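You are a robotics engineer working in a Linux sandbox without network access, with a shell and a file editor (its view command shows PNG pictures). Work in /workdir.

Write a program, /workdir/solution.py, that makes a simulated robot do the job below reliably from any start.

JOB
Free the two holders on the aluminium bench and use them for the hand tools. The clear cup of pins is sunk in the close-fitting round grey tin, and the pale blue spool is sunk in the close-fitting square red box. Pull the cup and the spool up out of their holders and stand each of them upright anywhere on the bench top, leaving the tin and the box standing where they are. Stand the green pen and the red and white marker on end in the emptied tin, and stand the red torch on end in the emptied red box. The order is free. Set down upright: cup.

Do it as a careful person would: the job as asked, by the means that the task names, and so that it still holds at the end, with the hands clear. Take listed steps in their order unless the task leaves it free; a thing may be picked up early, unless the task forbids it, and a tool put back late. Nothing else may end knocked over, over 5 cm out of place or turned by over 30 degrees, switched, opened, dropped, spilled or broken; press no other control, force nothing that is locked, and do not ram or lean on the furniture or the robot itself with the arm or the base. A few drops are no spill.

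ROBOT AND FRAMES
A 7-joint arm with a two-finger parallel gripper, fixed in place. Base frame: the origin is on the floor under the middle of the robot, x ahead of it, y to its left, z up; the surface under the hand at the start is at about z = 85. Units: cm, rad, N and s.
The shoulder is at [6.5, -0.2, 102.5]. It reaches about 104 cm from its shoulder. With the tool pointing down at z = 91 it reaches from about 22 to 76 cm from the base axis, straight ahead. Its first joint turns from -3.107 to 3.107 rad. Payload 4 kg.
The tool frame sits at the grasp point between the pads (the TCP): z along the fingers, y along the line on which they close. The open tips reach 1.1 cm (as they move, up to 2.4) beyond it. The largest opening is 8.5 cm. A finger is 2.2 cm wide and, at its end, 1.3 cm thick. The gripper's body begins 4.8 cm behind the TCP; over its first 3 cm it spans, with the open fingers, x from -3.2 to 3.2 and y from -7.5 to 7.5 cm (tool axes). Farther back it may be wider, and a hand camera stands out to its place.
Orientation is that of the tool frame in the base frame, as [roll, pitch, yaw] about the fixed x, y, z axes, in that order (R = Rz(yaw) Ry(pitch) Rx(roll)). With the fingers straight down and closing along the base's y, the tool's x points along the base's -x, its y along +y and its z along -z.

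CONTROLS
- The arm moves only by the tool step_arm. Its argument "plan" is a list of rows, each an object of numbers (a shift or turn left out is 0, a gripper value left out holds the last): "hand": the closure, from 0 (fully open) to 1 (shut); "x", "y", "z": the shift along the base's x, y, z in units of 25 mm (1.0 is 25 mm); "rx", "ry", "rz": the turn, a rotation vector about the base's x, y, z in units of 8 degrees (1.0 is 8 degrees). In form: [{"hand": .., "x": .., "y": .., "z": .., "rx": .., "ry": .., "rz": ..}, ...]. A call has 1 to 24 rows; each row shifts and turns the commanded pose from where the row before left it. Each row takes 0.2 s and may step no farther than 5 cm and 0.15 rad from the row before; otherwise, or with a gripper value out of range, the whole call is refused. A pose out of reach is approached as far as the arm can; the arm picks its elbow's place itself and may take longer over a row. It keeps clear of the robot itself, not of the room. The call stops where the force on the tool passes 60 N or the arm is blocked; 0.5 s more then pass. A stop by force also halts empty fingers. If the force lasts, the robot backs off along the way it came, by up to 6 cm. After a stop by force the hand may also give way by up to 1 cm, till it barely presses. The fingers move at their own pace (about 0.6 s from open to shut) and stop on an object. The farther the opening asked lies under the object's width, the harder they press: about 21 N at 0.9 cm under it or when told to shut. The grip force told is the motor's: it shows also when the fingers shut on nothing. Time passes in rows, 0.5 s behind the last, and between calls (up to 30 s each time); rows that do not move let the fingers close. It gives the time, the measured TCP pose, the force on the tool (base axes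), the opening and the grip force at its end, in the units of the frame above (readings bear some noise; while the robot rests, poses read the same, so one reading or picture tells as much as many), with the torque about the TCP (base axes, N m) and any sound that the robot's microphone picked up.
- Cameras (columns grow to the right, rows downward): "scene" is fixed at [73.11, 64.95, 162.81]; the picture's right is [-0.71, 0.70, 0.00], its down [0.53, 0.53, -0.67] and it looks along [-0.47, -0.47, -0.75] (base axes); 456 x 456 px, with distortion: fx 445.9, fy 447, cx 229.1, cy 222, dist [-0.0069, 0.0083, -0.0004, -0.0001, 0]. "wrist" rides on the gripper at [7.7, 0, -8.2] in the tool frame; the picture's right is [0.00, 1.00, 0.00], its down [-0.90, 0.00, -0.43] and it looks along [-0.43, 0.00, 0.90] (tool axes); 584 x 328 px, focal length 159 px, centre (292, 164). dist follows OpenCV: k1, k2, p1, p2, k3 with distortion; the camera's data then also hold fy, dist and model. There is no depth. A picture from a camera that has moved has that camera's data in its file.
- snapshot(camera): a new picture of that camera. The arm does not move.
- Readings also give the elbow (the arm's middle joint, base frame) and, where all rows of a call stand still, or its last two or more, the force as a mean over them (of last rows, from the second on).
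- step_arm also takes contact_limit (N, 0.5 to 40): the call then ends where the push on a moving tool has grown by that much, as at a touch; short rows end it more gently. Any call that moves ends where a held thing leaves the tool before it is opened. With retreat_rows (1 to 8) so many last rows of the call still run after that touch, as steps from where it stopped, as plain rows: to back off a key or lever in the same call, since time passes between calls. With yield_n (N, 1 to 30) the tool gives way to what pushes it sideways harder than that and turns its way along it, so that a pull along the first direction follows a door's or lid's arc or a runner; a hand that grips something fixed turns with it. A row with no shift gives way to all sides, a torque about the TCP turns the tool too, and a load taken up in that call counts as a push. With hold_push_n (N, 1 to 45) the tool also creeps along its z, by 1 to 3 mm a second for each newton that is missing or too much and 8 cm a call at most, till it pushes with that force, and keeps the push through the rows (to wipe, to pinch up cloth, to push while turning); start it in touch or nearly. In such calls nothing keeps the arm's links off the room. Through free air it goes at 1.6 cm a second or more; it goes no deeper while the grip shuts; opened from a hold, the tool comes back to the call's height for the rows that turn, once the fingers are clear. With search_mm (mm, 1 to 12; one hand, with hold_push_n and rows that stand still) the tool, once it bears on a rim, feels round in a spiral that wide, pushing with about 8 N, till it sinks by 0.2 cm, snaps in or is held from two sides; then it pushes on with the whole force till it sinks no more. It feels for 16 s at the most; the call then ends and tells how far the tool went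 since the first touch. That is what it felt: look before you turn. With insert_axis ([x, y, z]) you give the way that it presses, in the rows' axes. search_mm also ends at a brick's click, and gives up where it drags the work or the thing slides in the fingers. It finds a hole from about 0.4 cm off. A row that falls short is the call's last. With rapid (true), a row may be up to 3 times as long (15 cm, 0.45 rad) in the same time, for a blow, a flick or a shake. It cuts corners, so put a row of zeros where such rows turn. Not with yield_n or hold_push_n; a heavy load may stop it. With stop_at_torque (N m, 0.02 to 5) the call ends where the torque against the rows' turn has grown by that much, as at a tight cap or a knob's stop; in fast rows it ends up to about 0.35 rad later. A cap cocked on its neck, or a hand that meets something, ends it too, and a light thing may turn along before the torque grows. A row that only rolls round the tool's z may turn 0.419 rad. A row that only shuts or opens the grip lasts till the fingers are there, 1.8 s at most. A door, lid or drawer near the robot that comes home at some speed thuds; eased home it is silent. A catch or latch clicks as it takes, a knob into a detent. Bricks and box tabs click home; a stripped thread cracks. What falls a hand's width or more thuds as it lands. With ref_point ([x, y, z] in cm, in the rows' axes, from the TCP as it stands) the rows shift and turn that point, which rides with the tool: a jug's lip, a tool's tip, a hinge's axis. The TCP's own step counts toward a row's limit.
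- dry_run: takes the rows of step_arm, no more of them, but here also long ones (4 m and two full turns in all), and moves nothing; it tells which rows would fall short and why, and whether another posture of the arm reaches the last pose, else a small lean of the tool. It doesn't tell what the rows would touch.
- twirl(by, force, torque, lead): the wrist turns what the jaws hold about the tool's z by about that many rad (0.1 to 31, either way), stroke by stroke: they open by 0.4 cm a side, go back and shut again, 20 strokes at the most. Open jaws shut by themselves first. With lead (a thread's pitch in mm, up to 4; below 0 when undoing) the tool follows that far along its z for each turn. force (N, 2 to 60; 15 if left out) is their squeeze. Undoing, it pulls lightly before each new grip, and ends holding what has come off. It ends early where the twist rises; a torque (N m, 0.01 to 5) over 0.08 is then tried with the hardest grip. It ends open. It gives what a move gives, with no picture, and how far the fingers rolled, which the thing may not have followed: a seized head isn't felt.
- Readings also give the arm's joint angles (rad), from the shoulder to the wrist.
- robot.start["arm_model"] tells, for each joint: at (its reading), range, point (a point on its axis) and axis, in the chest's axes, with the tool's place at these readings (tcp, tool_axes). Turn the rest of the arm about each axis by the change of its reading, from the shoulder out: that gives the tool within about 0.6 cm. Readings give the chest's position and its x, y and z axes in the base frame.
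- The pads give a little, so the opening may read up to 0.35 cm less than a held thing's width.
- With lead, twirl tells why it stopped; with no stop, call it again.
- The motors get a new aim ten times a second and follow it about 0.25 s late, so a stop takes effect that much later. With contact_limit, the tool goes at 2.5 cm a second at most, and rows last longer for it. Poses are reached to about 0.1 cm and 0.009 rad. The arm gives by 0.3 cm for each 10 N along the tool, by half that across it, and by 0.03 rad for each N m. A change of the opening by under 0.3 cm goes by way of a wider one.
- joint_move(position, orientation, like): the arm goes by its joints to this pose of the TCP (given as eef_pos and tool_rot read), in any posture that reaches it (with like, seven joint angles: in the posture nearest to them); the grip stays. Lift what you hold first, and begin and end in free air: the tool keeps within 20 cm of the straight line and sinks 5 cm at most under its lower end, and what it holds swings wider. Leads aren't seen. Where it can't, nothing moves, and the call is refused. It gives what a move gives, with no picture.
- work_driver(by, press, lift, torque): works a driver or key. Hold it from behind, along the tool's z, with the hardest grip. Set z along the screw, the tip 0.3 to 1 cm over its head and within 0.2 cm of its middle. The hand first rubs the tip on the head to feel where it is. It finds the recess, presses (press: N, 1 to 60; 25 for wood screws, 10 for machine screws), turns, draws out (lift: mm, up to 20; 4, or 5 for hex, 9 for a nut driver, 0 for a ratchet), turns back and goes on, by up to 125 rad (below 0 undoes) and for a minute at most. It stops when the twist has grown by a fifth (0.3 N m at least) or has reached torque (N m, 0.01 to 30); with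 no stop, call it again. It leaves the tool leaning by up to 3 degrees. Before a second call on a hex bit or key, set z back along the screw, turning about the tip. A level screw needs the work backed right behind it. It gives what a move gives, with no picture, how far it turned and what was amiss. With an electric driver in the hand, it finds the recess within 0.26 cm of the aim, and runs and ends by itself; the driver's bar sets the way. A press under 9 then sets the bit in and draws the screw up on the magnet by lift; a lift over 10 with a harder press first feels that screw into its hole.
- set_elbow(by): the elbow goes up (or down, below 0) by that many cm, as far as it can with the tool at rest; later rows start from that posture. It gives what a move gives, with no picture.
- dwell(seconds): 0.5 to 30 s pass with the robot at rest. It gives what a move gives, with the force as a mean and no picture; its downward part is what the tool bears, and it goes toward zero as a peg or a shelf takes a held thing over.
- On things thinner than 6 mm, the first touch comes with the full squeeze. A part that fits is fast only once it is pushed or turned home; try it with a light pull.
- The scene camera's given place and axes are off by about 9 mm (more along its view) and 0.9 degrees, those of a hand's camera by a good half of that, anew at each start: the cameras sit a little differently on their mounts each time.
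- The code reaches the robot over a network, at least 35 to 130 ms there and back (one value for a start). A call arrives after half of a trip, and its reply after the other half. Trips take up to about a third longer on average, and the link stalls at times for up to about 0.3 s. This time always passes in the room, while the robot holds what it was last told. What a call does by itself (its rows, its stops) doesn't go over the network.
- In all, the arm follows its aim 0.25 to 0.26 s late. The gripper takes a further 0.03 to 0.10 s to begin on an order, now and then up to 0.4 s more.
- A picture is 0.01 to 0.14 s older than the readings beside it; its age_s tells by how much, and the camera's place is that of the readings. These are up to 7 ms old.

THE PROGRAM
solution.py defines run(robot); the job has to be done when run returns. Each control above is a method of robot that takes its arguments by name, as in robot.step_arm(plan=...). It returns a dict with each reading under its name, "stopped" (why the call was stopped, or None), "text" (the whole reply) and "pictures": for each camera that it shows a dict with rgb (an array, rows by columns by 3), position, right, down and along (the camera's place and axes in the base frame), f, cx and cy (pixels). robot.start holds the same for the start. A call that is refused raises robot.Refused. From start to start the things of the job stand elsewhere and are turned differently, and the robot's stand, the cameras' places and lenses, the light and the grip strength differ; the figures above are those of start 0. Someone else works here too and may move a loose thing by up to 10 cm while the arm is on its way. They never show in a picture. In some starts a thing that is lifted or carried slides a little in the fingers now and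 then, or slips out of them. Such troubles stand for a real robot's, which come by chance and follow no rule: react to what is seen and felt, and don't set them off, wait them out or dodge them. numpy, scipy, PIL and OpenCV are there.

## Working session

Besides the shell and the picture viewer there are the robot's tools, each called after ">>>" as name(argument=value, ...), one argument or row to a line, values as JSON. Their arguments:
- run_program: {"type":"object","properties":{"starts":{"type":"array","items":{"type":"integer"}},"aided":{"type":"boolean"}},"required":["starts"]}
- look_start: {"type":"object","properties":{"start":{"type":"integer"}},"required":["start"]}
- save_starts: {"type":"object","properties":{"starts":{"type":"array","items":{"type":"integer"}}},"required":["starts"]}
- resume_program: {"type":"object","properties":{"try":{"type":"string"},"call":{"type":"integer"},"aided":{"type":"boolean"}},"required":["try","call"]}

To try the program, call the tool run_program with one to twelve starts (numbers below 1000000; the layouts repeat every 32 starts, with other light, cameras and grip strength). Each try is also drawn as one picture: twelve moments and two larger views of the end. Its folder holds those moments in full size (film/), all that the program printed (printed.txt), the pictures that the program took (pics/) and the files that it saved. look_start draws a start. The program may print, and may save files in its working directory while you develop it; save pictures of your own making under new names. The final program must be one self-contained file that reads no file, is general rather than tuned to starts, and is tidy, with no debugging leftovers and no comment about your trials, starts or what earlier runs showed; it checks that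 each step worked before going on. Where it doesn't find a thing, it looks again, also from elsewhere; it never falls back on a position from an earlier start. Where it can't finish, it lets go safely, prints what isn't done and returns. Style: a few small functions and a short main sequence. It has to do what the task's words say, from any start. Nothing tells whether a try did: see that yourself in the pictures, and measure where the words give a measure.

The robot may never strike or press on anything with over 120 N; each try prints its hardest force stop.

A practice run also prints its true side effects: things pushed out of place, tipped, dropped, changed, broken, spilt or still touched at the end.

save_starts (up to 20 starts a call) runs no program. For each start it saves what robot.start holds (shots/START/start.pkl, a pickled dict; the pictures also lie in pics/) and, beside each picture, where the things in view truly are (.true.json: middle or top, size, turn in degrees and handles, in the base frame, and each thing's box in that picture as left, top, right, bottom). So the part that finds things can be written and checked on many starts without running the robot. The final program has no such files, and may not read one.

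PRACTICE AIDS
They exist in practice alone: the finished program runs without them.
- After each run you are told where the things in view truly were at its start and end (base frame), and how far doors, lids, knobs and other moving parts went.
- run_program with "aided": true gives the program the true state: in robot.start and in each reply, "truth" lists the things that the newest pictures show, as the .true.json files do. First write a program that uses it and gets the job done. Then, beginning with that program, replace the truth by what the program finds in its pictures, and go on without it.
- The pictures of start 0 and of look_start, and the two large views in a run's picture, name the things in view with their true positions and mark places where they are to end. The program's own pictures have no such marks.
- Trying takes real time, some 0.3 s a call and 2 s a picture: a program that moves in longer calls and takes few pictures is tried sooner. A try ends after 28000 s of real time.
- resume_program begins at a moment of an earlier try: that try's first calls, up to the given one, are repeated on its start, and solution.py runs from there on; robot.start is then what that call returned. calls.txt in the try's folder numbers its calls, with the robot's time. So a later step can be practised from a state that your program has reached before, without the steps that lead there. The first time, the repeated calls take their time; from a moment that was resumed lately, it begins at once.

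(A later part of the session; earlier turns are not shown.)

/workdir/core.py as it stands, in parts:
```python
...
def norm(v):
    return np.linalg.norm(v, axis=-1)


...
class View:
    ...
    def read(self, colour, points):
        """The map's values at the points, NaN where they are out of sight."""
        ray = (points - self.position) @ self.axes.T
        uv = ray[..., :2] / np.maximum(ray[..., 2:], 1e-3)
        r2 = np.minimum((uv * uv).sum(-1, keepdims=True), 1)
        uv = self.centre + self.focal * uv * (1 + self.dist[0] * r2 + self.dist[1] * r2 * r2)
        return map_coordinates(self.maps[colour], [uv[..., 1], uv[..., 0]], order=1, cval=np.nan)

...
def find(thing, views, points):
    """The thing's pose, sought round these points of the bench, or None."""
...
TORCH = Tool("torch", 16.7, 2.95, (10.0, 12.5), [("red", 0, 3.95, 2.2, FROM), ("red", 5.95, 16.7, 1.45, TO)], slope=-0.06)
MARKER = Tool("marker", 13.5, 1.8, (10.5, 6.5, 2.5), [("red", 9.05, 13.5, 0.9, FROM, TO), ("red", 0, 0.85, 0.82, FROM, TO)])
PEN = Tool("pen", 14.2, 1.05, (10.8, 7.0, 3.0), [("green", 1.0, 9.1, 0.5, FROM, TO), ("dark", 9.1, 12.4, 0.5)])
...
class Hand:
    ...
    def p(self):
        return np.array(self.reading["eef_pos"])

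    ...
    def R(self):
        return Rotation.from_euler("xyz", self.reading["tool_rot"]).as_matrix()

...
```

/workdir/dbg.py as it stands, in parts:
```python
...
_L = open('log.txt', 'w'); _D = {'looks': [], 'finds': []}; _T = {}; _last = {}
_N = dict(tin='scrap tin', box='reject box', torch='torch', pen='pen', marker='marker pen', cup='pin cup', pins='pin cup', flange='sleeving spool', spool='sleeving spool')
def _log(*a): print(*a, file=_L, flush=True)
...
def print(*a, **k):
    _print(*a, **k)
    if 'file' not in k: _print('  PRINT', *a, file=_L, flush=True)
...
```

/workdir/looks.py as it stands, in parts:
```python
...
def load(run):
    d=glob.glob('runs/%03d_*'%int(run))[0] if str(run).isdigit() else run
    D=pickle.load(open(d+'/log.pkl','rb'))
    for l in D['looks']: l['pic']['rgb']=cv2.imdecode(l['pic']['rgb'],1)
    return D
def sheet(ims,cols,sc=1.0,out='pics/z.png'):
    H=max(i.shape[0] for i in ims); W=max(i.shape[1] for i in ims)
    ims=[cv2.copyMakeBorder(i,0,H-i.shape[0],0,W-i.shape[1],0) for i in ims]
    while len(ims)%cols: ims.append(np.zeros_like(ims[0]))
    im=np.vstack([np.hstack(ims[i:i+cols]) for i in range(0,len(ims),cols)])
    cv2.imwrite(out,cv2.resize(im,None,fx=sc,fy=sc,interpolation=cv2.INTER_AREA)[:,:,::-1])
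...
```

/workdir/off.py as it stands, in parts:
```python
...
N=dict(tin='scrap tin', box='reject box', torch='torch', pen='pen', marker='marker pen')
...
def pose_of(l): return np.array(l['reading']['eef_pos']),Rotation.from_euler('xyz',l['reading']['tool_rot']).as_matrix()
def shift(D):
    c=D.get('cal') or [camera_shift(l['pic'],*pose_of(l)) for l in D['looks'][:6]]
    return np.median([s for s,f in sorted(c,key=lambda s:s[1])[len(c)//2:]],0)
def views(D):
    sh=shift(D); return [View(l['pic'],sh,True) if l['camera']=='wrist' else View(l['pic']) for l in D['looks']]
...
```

View /workdir/runs/016_start17/film.png

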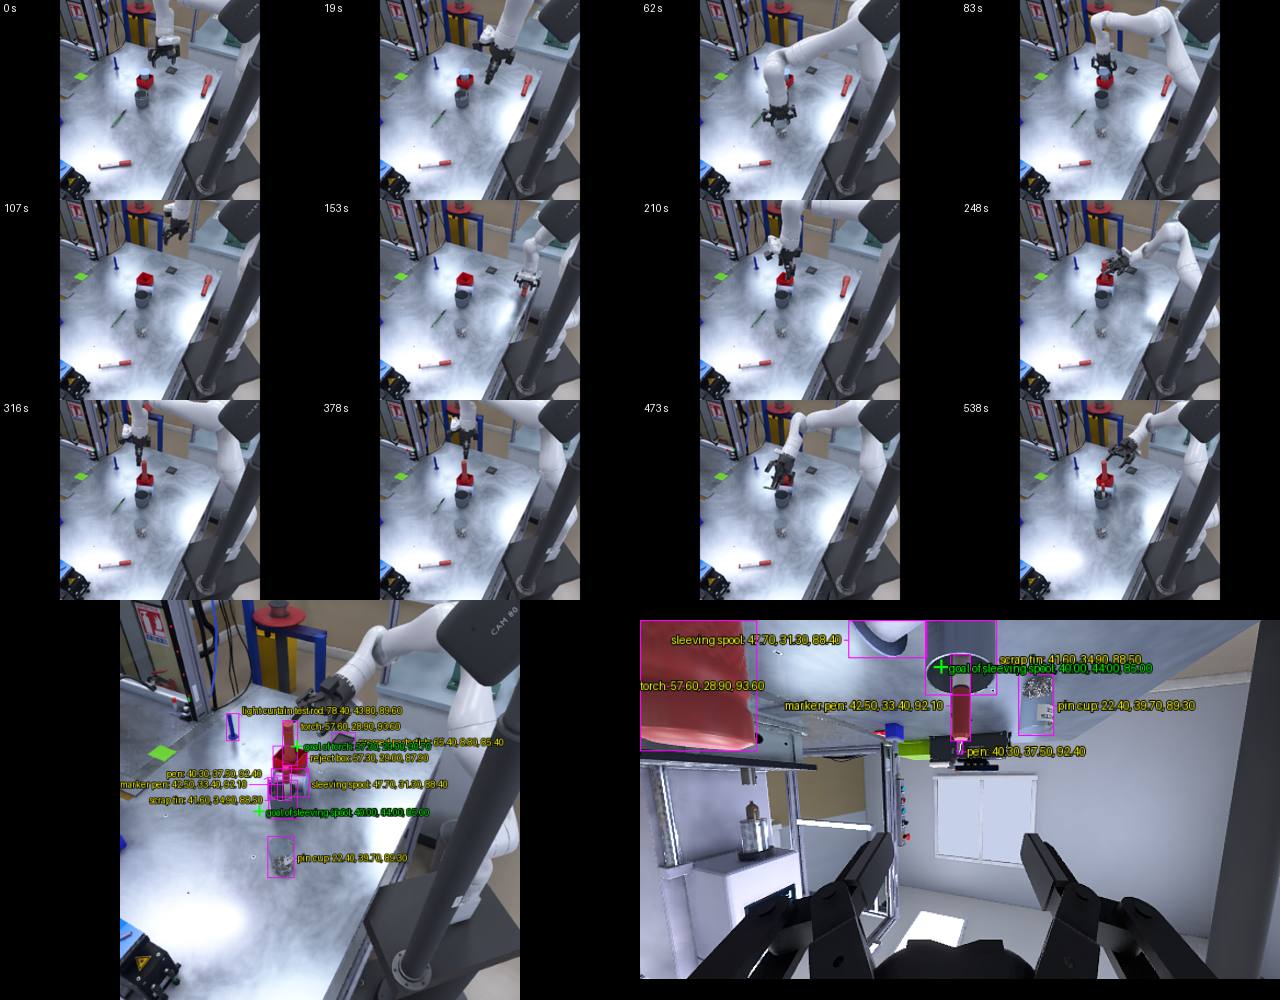

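```bash
cd /workdir && ls runs | wc -l; python - <<'E'
import glob,re
for d in sorted(glob.glob('runs/*')):
    try: L=open(d+'/log.txt').read().split('\n')
    except: continue
    held=None
    for i,l in enumerate(L):
        if 'HELD' in l: held=(l.split()[1],L[i-1],i)
        if 'slipped' in l and held:
            a=re.search(r't(\d+) (\[.*?\])',held[1]); 
            j=i-1
            b=re.search(r't(\d+) (\[.*?\])',L[j])
            if a and b:
                import numpy as np
                print(d[5:],held[0],'dt',int(b[1])-int(a[1]),'d',(np.array(eval(b[2]))-eval(a[2])).round(1),L[j].split()[:2],L[j][L[j].find('stopped'):][:18] if 'stopped' in L[j] else '')
E
grep -h SLIDE runs/*/log.txt | wc -l; grep SLIDE runs/*/log.txt | python -c "
import sys,re
for l in sys.stdin:
    v=eval(re.search(r'\[.*?\]',l).group())
    if max(map(abs,v))>0.6: print(l.strip()[5:])"
```

```text
69
011_start1 torch dt 5 d [ 1.3  0.9 11.2] ['join', '0'] 
011_start6 pen dt 9 d [17.7 -6.4 17.7] ['join', '0'] 
013_start18 marker dt 2 d [ 0.  -0.2  4.9] ['step', '5'] 
013_start7 marker dt 2 d [-0.1  0.   5. ] ['step', '5'] stopped in row 5: 
013_start9 pen dt 2 d [-0.1 -0.1  4.5] ['step', '6'] stopped in row 6: 
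014_start13 pen dt 2 d [ 0.  -0.1  5.1] ['join', '0'] 
014_start2 torch dt 2 d [ 0.1 -0.1  5.1] ['step', '5'] stopped in row 5: 
014_start3 spool dt 6 d [  5.2 -19.4   9.2] ['join', '0'] 
014_start3 pen dt 1 d [-0.1  0.1  5. ] ['step', '6'] 
014_start3 marker dt 2 d [0.  0.  5.1] ['step', '5'] 
014_start7 spool dt 2 d [ 0.  -0.1  5.1] ['step', '11'] stopped in row 9: 
014_start7 pen dt 1 d [ 0.  -0.1  5.1] ['step', '5'] 
014_start7 pen dt 12 d [ 6.1 -0.4 12.6] ['join', '0'] 
014_start7 pen dt 3 d [0.1 0.  5. ] ['step', '6'] stopped in row 6: 
015_start2 pen dt 7 d [ 22.7 -11.3  18.4] ['join', '0'] 
015_start29 marker dt 2 d [0.1 0.  5.1] ['step', '6'] stopped in row 6: 
016_start15 spool dt 3 d [0.  0.1 7.5] ['step', '21'] stopped in row 13:
016_start17 spool dt 6 d [-4.6 16.4  1.3] ['step', '19'] stopped in row 19:
016_start17 torch dt 2 d [0.  0.  4.9] ['step', '6'] stopped in row 6: 
016_start17 pen dt 2 d [ 0.  -0.1  4.9] ['step', '6'] stopped in row 6: 
016_start19 pen dt 2 d [ 0.  -0.1  4.9] ['step', '6'] 
016_start19 pen dt 5 d [ 0.3 -0.2  4.6] ['join', '0'] 
166
013_start7/log.txt:  SLIDE marker [5.6, -0.2, 3.2] h 6.6 dz 6.8 fit [-2.1, -0.6, 0.4] 0.19
014_start13/log.txt:  SLIDE pen [-3.3, -0.1, 3.6] h 1.8 dz -5.6 fit [3.1, 7.0, 0.2] 0.36
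014_start23/log.txt:  SLIDE torch [-0.7, 0.0, 0.0] h 5.1 dz -2.9 fit [0.8, -1.1, -0.0] 0.71
014_start23/log.txt:  SLIDE torch [-0.8, 0.0, -0.0] h 17.1 dz -0.9 fit [0.5, -1.1, 0.0] 0.84
014_start9/log.txt:  SLIDE marker [0.0, -0.0, 1.6] h 4.1 dz -3.6 fit [-0.4, -1.9, 0.6] 0.40
014_start9/log.txt:  SLIDE marker [0.1, -0.0, 1.5] h 13.7 dz -0.1 fit [-0.3, 0.0, 0.6] 0.36
016_start16/log.txt:  SLIDE pen [-0.9, 0.1, 0.2] h 14.2 dz -1.0
016_start19/log.txt:  SLIDE torch [-0.7, 0.1, 0.1] h 17.0 dz -0.9
016_start27/log.txt:  SLIDE torch [-0.1, -0.2, 2.0] h 16.6 dz -0.7
016_start27/log.txt:  SLIDE marker [1.0, 0.2, 1.9] h 13.4 dz 0.4
```

View /workdir/pics/z.png

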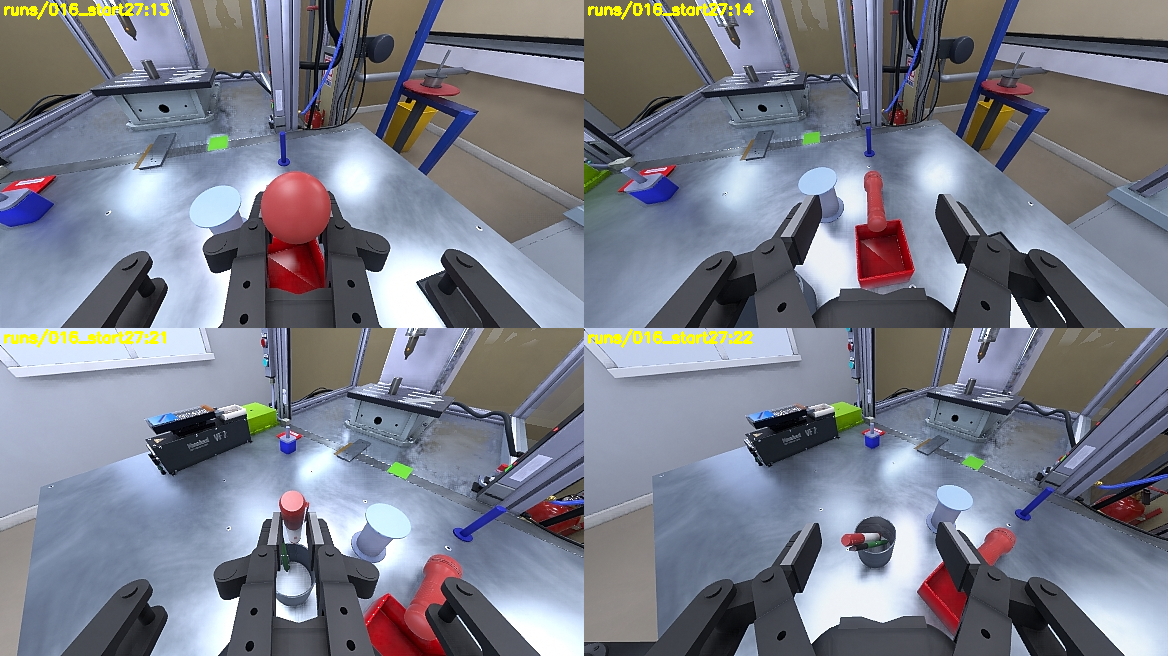

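```bash
cd /workdir && grep -h "SLIDE.*fit" runs/*/log.txt | awk '{$1="";print}' | sort | cut -c1-90 | column -c 200 | head -60; grep -n -A28 "def seen_in_hand" core_v2.py core_v1.py | head -70; cat off.py | head -40; cat looks.py
```

```text
core_v2.py:746:def seen_in_hand(hand, tool, foot, axis):
core_v2.py-747-    """The held tool's foot and axis in the hand's frame, after any sliding and pivoting."""
core_v2.py-748-    view, p, R = hand.look(), hand.p, hand.R
core_v2.py-749-    grasp = -foot[0] / axis[0]
core_v2.py-750-    pinch, pitch = foot + grasp * axis, np.arctan2(axis[2], axis[0])
core_v2.py-751-
core_v2.py-752-    def held(x):
core_v2.py-753-        """x: the slide along the axis, the pivot's arc at 10 cm, and the slide towards the fingertips."""
core_v2.py-754-        angle = pitch + x[..., 1] / 10
core_v2.py-755-        turned = heading(angle)[..., [0, 2, 1]]
core_v2.py-756-        return pinch + x[..., 2:] * UP - (grasp + x[..., :1]) * turned, turned
core_v2.py-757-
core_v2.py-758-    def score(x, slack):
core_v2.py-759-        foot, axis = held(x)
core_v2.py-760-        return tool.match(view, p + foot @ R.T, axis @ R.T, slack) - (x * x) @ [0.003, 0.003, 0.1]
core_v2.py-761-
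core_v2.py-762-    guesses = np.random.default_rng(0).uniform(-1, 1, (3000, 3)) * [6, 8, 0.7]
core_v2.py-763-    x, fit = best_fit(score, guesses, np.array([0.4, 0.5, 0.2]))
core_v2.py-764-    return held(x) if fit > 0.3 else (foot, axis)
core_v2.py-765-
core_v2.py-766-
core_v2.py-767-def find_standing(hand, berth, views):
core_v2.py-768-    """Look for the tool on end in its holder; notes how it stands and tells whether it is there."""
core_v2.py-769-    tool, floor = berth.tool, level(hand.bench.poses[berth.holder.name], FLOOR)
core_v2.py-770-    depth, room = berth.holder.top - FLOOR, 3.9 - tool.radius
core_v2.py-771-
core_v2.py-772-    def stance(x):
core_v2.py-773-        """x: the offsets from the holder's middle at the rim and at the foot."""
core_v2.py-774-        foot = floor + level(x[..., 2:], 0)
--
core_v1.py:703:def seen_in_hand(hand, tool, foot, axis):
core_v1.py-704-    """The held tool's foot and axis in the hand's frame, after any sliding and pivoting."""
core_v1.py-705-    view, p, R = hand.look(), hand.p, hand.R
core_v1.py-706-    grasp = -foot[0] / axis[0]
core_v1.py-707-    pinch, pitch = foot + grasp * axis, np.arctan2(axis[2], axis[0])
core_v1.py-708-
core_v1.py-709-    def held(x):
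core_v1.py-710-        """x: the slide along the axis, the pivot's arc at 10 cm, and the slide towards the fingertips."""
core_v1.py-711-        angle = pitch + x[..., 1] / 10
core_v1.py-712-        turned = heading(angle)[..., [0, 2, 1]]
core_v1.py-713-        return pinch + x[..., 2:] * UP - (grasp + x[..., :1]) * turned, turned
core_v1.py-714-
core_v1.py-715-    def score(x, slack):
core_v1.py-716-        foot, axis = held(x)
core_v1.py-717-        return tool.match(view, p + foot @ R.T, axis @ R.T, slack) - (x * x) @ [0.003, 0.003, 0.1]
core_v1.py-718-
core_v1.py-719-    guesses = np.random.default_rng(0).uniform(-1, 1, (3000, 3)) * [6, 8, 0.7]
core_v1.py-720-    x, fit = best_fit(score, guesses, np.array([0.4, 0.5, 0.2]))
core_v1.py-721-    return held(x) if fit > 0.3 else (foot, axis)
core_v1.py-722-
core_v1.py-723-
core_v1.py-724-def find_standing(hand, berth, views):
core_v1.py-725-    """Look for the tool on end in its holder; notes how it stands and tells whether it is there."""
core_v1.py-726-    tool, floor = berth.tool, level(hand.bench.poses[berth.holder.name], FLOOR)
core_v1.py-727-    depth, room = berth.holder.top - FLOOR, 3.9 - tool.radius
core_v1.py-728-
core_v1.py-729-    def stance(x):
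core_v1.py-730-        """x: the offsets from the holder's middle at the rim and at the foot."""
core_v1.py-731-        foot = floor + level(x[..., 2:], 0)
# offline replay helpers
from core import *
import core, looks
N=dict(tin='scrap tin', box='reject box', torch='torch', pen='pen', marker='marker pen')
TH={('tin',1):TIN,('box',1):BOX,('box',2):FULL_BOX,('torch',0):TORCH,('pen',0):PEN,('marker',0):MARKER}
def pose_of(l): return np.array(l['reading']['eef_pos']),Rotation.from_euler('xyz',l['reading']['tool_rot']).as_matrix()
def shift(D):
    c=D.get('cal') or [camera_shift(l['pic'],*pose_of(l)) for l in D['looks'][:6]]
    return np.median([s for s,f in sorted(c,key=lambda s:s[1])[len(c)//2:]],0)
def views(D):
    sh=shift(D); return [View(l['pic'],sh,True) if l['camera']=='wrist' else View(l['pic']) for l in D['looks']]
def err(th,x,t):
    m=90 if th.name=='box' else 360
    return np.r_[x[:2]-t['centre'][:2],0 if th is TIN else (np.degrees(x[2])-t['yaw']-180*(th is TORCH)+m/2)%m-m/2]
import sys,pickle,cv2,numpy as np,glob
def load(run):
    d=glob.glob('runs/%03d_*'%int(run))[0] if str(run).isdigit() else run
    D=pickle.load(open(d+'/log.pkl','rb'))
    for l in D['looks']: l['pic']['rgb']=cv2.imdecode(l['pic']['rgb'],1)
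    return D
def sheet(ims,cols,sc=1.0,out='pics/z.png'):
    H=max(i.shape[0] for i in ims); W=max(i.shape[1] for i in ims)
    ims=[cv2.copyMakeBorder(i,0,H-i.shape[0],0,W-i.shape[1],0) for i in ims]
    while len(ims)%cols: ims.append(np.zeros_like(ims[0]))
    im=np.vstack([np.hstack(ims[i:i+cols]) for i in range(0,len(ims),cols)])
    cv2.imwrite(out,cv2.resize(im,None,fx=sc,fy=sc,interpolation=cv2.INTER_AREA)[:,:,::-1])
if __name__=='__main__':
    ims=[]
    for a in sys.argv[3:]:
        run,ks=a.split(':'); D=load(run)
        for k in ks.split(','):
            im=D['looks'][int(k)]['pic']['rgb'].copy()
            if im.shape[0]>400: im=cv2.resize(im,(328,328),interpolation=cv2.INTER_AREA)
            cv2.putText(im,run+':'+k,(3,14),0,0.5,(255,255,0),2); ims.append(im)
    sheet(ims,int(sys.argv[1]),float(sys.argv[2]))bash: column: command not found
```

```bash
cd /workdir && cat > inhand.py <<'E'
# gather in-hand wrist pictures of earlier runs
from off import *
import glob,pickle
out=[]
for d in sorted(glob.glob('runs/01[3-6]_*')):
    try: D=looks.load(d)
    except Exception as e: continue
    L=D['looks']; sh=shift(D)
    for i,l in enumerate(L):
        if l['camera']!='wrist': continue
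        w=l['reading']['width']; p,R=pose_of(l)
        if w<3.3 and w>0.5 and p[2]>96 and abs(R[2,0])>0.6:
            th=TORCH if w>2.5 else MARKER if w>1.4 else PEN
            t=l['truth'][N[th.name]]
            if N[th.name] not in l['fresh']: continue
            c=(np.array(t['centre'])-p)@R
            if abs(c[1])>1 or norm(c)>12: continue
            out.append(dict(run=d[5:],k=i,name=th.name,pic=l['pic'],p=p,R=R,shift=sh,c=c,t=t,w=w))
pickle.dump(out,open('inhand.pkl','wb')); print(len(out))
for name in ('torch','pen','marker'):
    ims=[]
    for o in out:
        if o['name']!=name: continue
        im=o['pic']['rgb'][:,232:352].copy()
        cv2.putText(im,o['run'].replace('_start','s')[1:],(2,12),0,0.4,(255,255,0),1); cv2.putText(im,'%.1f %.1f'%(o['c'][0],o['c'][2]),(2,26),0,0.4,(255,255,0),1); ims.append(im)
    looks.sheet(ims[-45:],15,1,'pics/ih_%s.png'%name)
E
python inhand.py
```

```text
109
```

View /workdir/pics/ih_pen.png

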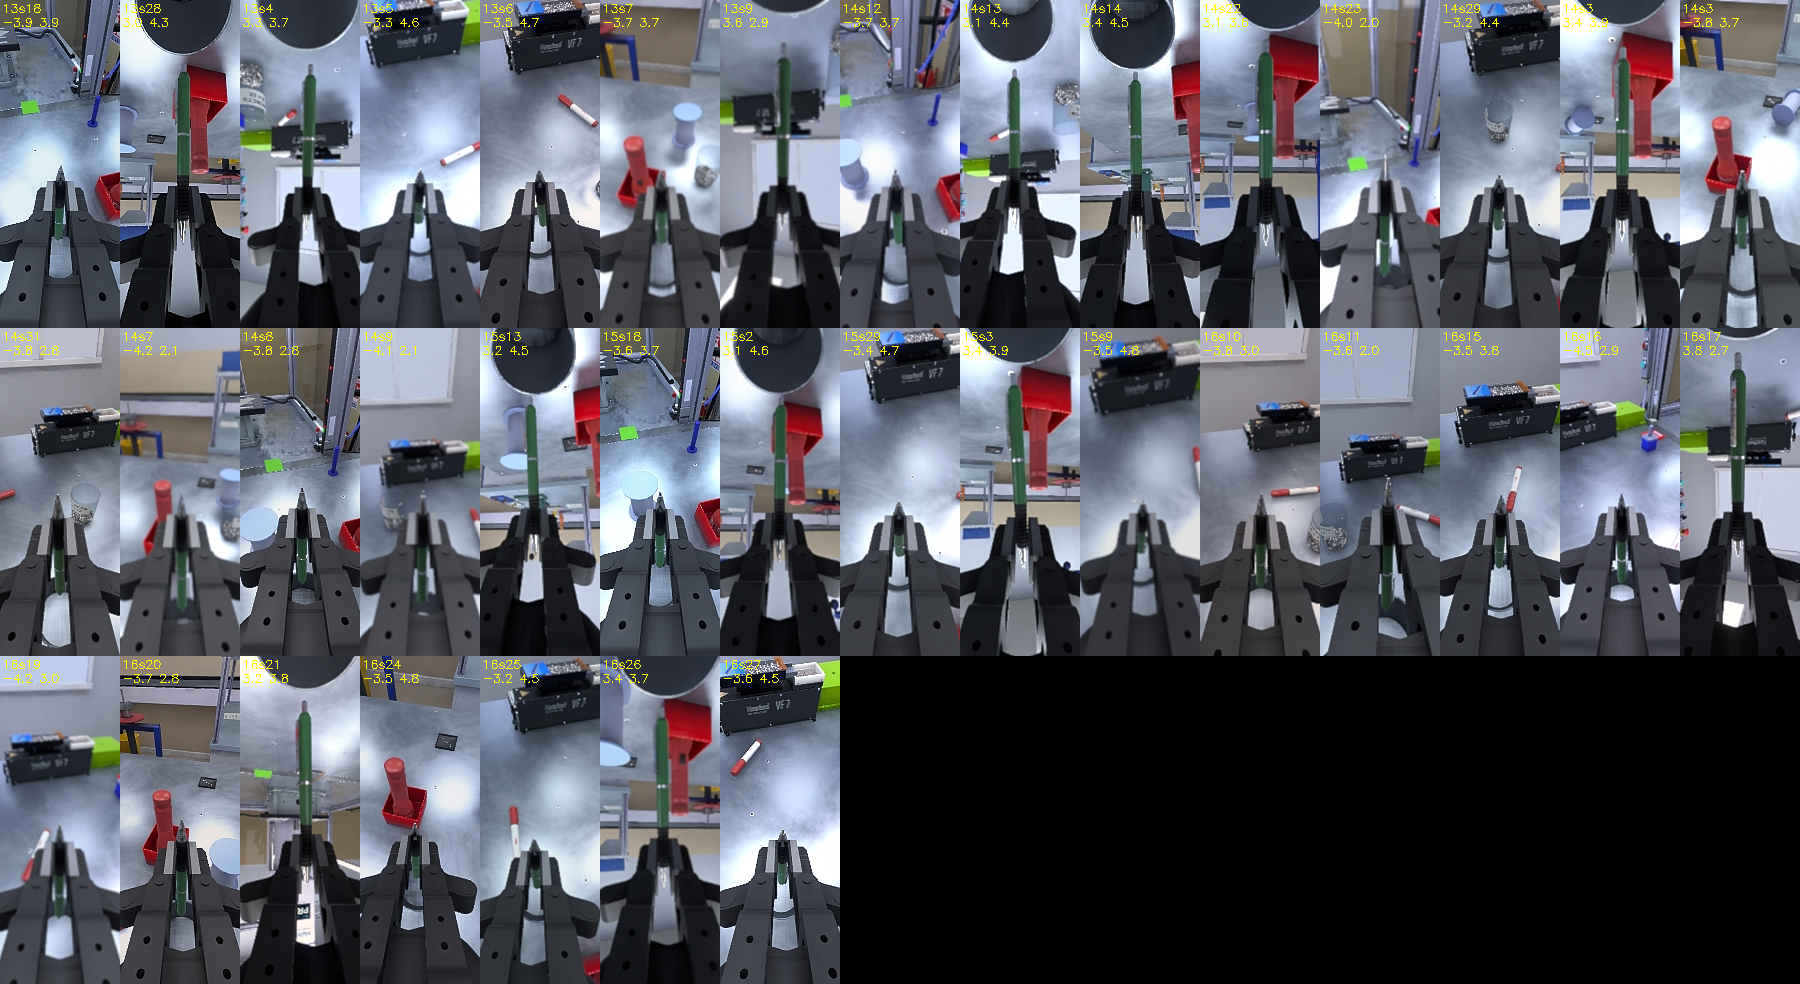

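View /workdir/pics/ih_marker.png

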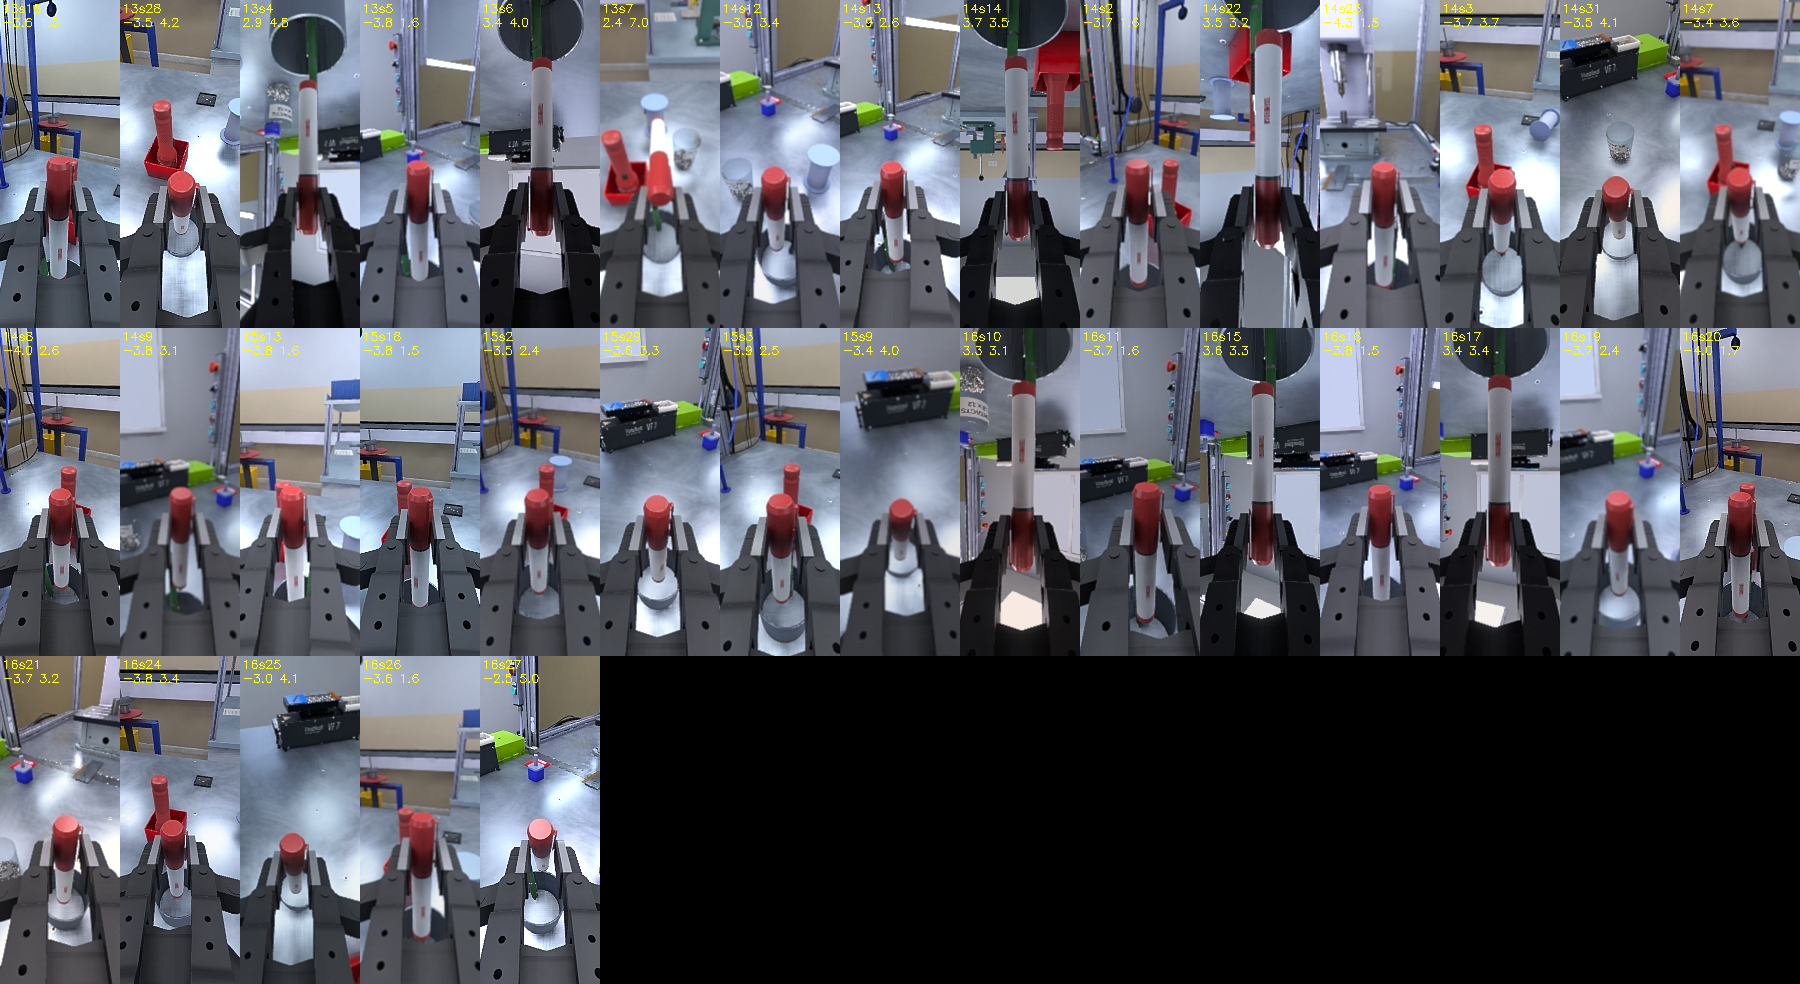

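View /workdir/pics/ih_torch.png

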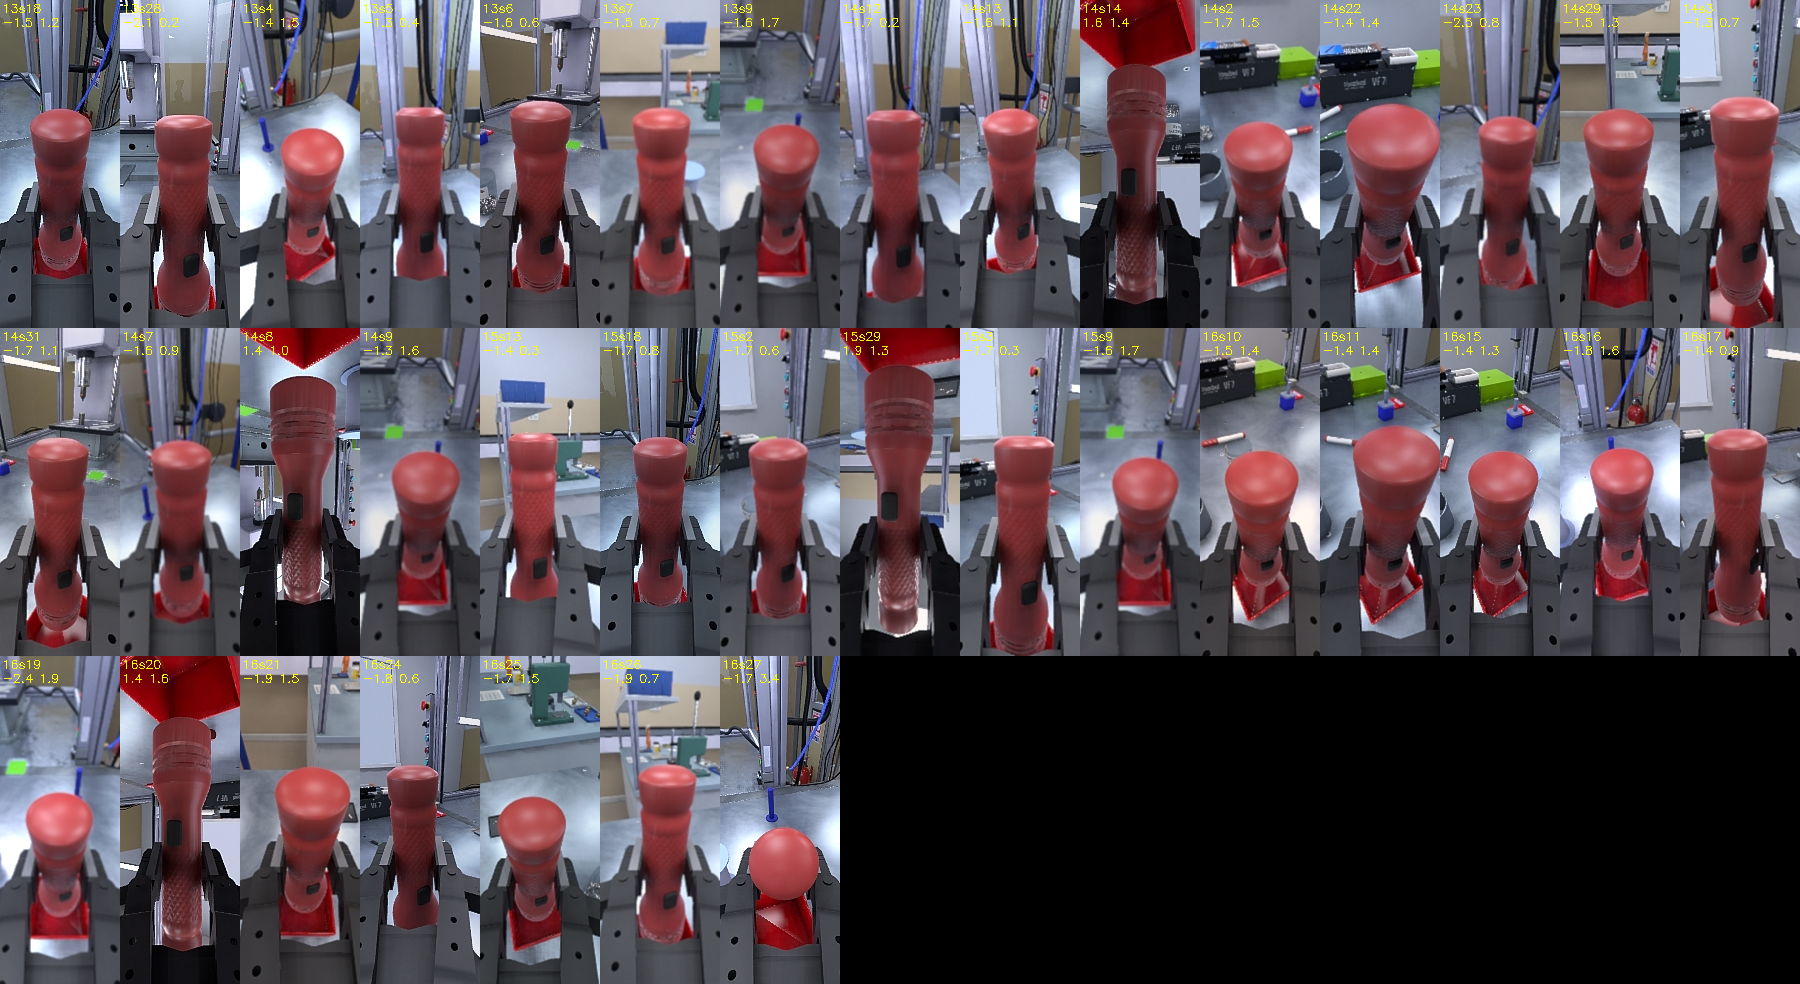

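```bash
cd /workdir && cat > lying.py <<'E'
from off import *
ims=[]
for d in ('runs/016_start17','runs/014_start3'):
    D=looks.load(d); V=views(D)
    for k,(l,v) in enumerate(zip(D['looks'],V)):
        t=l['truth'].get('sleeving spool')
        if not t or 'sleeving spool' not in l['fresh'] or t['centre'][2]>88.6 or l['camera']!='wrist': continue
        ray=(np.array(t['centre'])-v.position)@v.axes.T
        if ray[2]<5: continue
        u=(v.centre+v.focal*ray[:2]/ray[2]).astype(int); s=int(9*159/ray[2])
        if not(20<u[0]<560 and 20<u[1]<310): continue
        im=cv2.copyMakeBorder(l['pic']['rgb'],200,200,200,200,0)[u[1]+200-s:u[1]+200+s,u[0]+200-s:u[0]+200+s]
        im=cv2.resize(im,(200,200),interpolation=cv2.INTER_CUBIC); cv2.putText(im,'%s:%d d%.0f'%(d[-2:],k,ray[2]),(2,12),0,0.45,(255,255,0),1); ims.append(im)
    print(t)
looks.sheet(ims[::max(1,len(ims)//32)][:40],8)
E
python lying.py
```

```text
{'name': 'sleeving spool', 'centre': [47.7, 31.3, 88.4], 'size': [6.8, 6.8, 9.5], 'yaw': -27.0, 'tilt': 90, 'foot_top_z': [84.6, 92.2]}
{'name': 'sleeving spool', 'centre': [64.5, 9.4, 88.4], 'size': [6.8, 6.8, 9.5], 'yaw': -152.0, 'tilt': 90, 'foot_top_z': [83.6, 93.2]}
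```

View /workdir/pics/z.png

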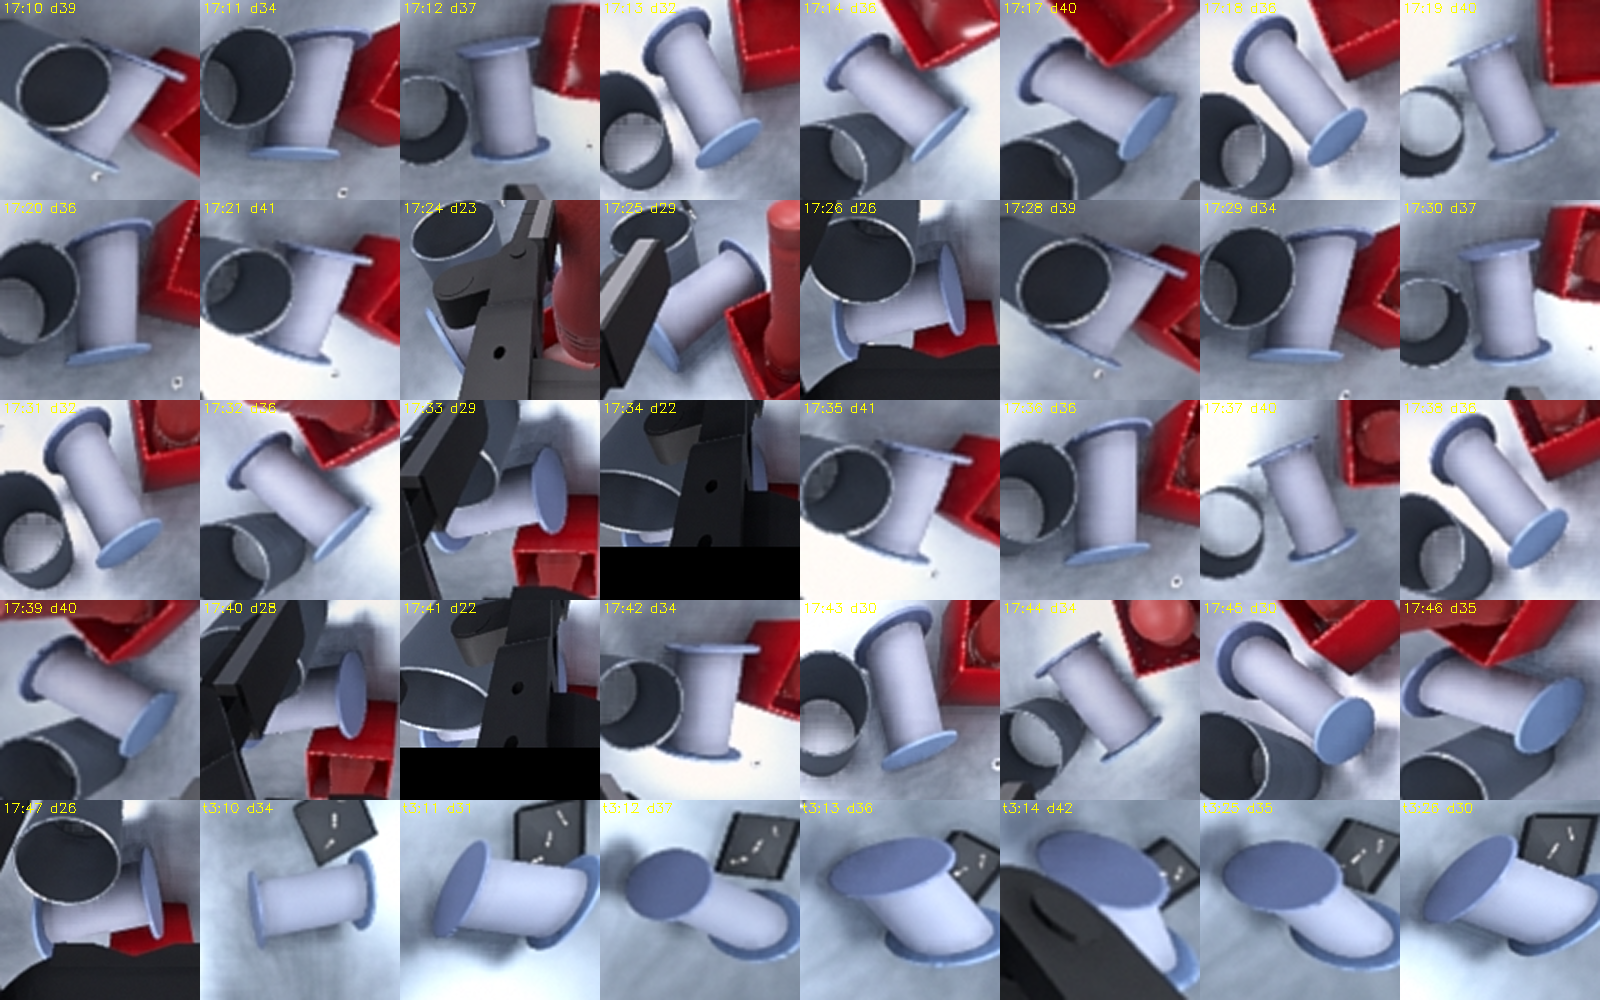

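```bash
cd /workdir && cp core.py core_v3.py && cat > lying2.py <<'E'
from off import *
ims=[]
for d,ks in (('runs/016_start17',(12,18,19,42)),('runs/014_start3',(10,11,12,13))):
    D=looks.load(d)
    for k in ks:
        rgb=D['looks'][k]['pic']['rgb']; f=cv2.GaussianBlur(rgb.astype(np.float32)+8,(0,0),0.8); r,g,b=np.moveaxis(f,-1,0)
        vi=np.log(r*b/g/g); ti=np.log(b/r)
        a=np.clip(128+vi*700,0,255).astype(np.uint8); t=np.clip(ti*400,0,255).astype(np.uint8)
        ims+= [rgb[:240,90:490],cv2.cvtColor(a,cv2.COLOR_GRAY2RGB)[:240,90:490],cv2.cvtColor(t,cv2.COLOR_GRAY2RGB)[:240,90:490]]
looks.sheet(ims,6,0.8)
E
python lying2.py
```

```text
(no output)
```

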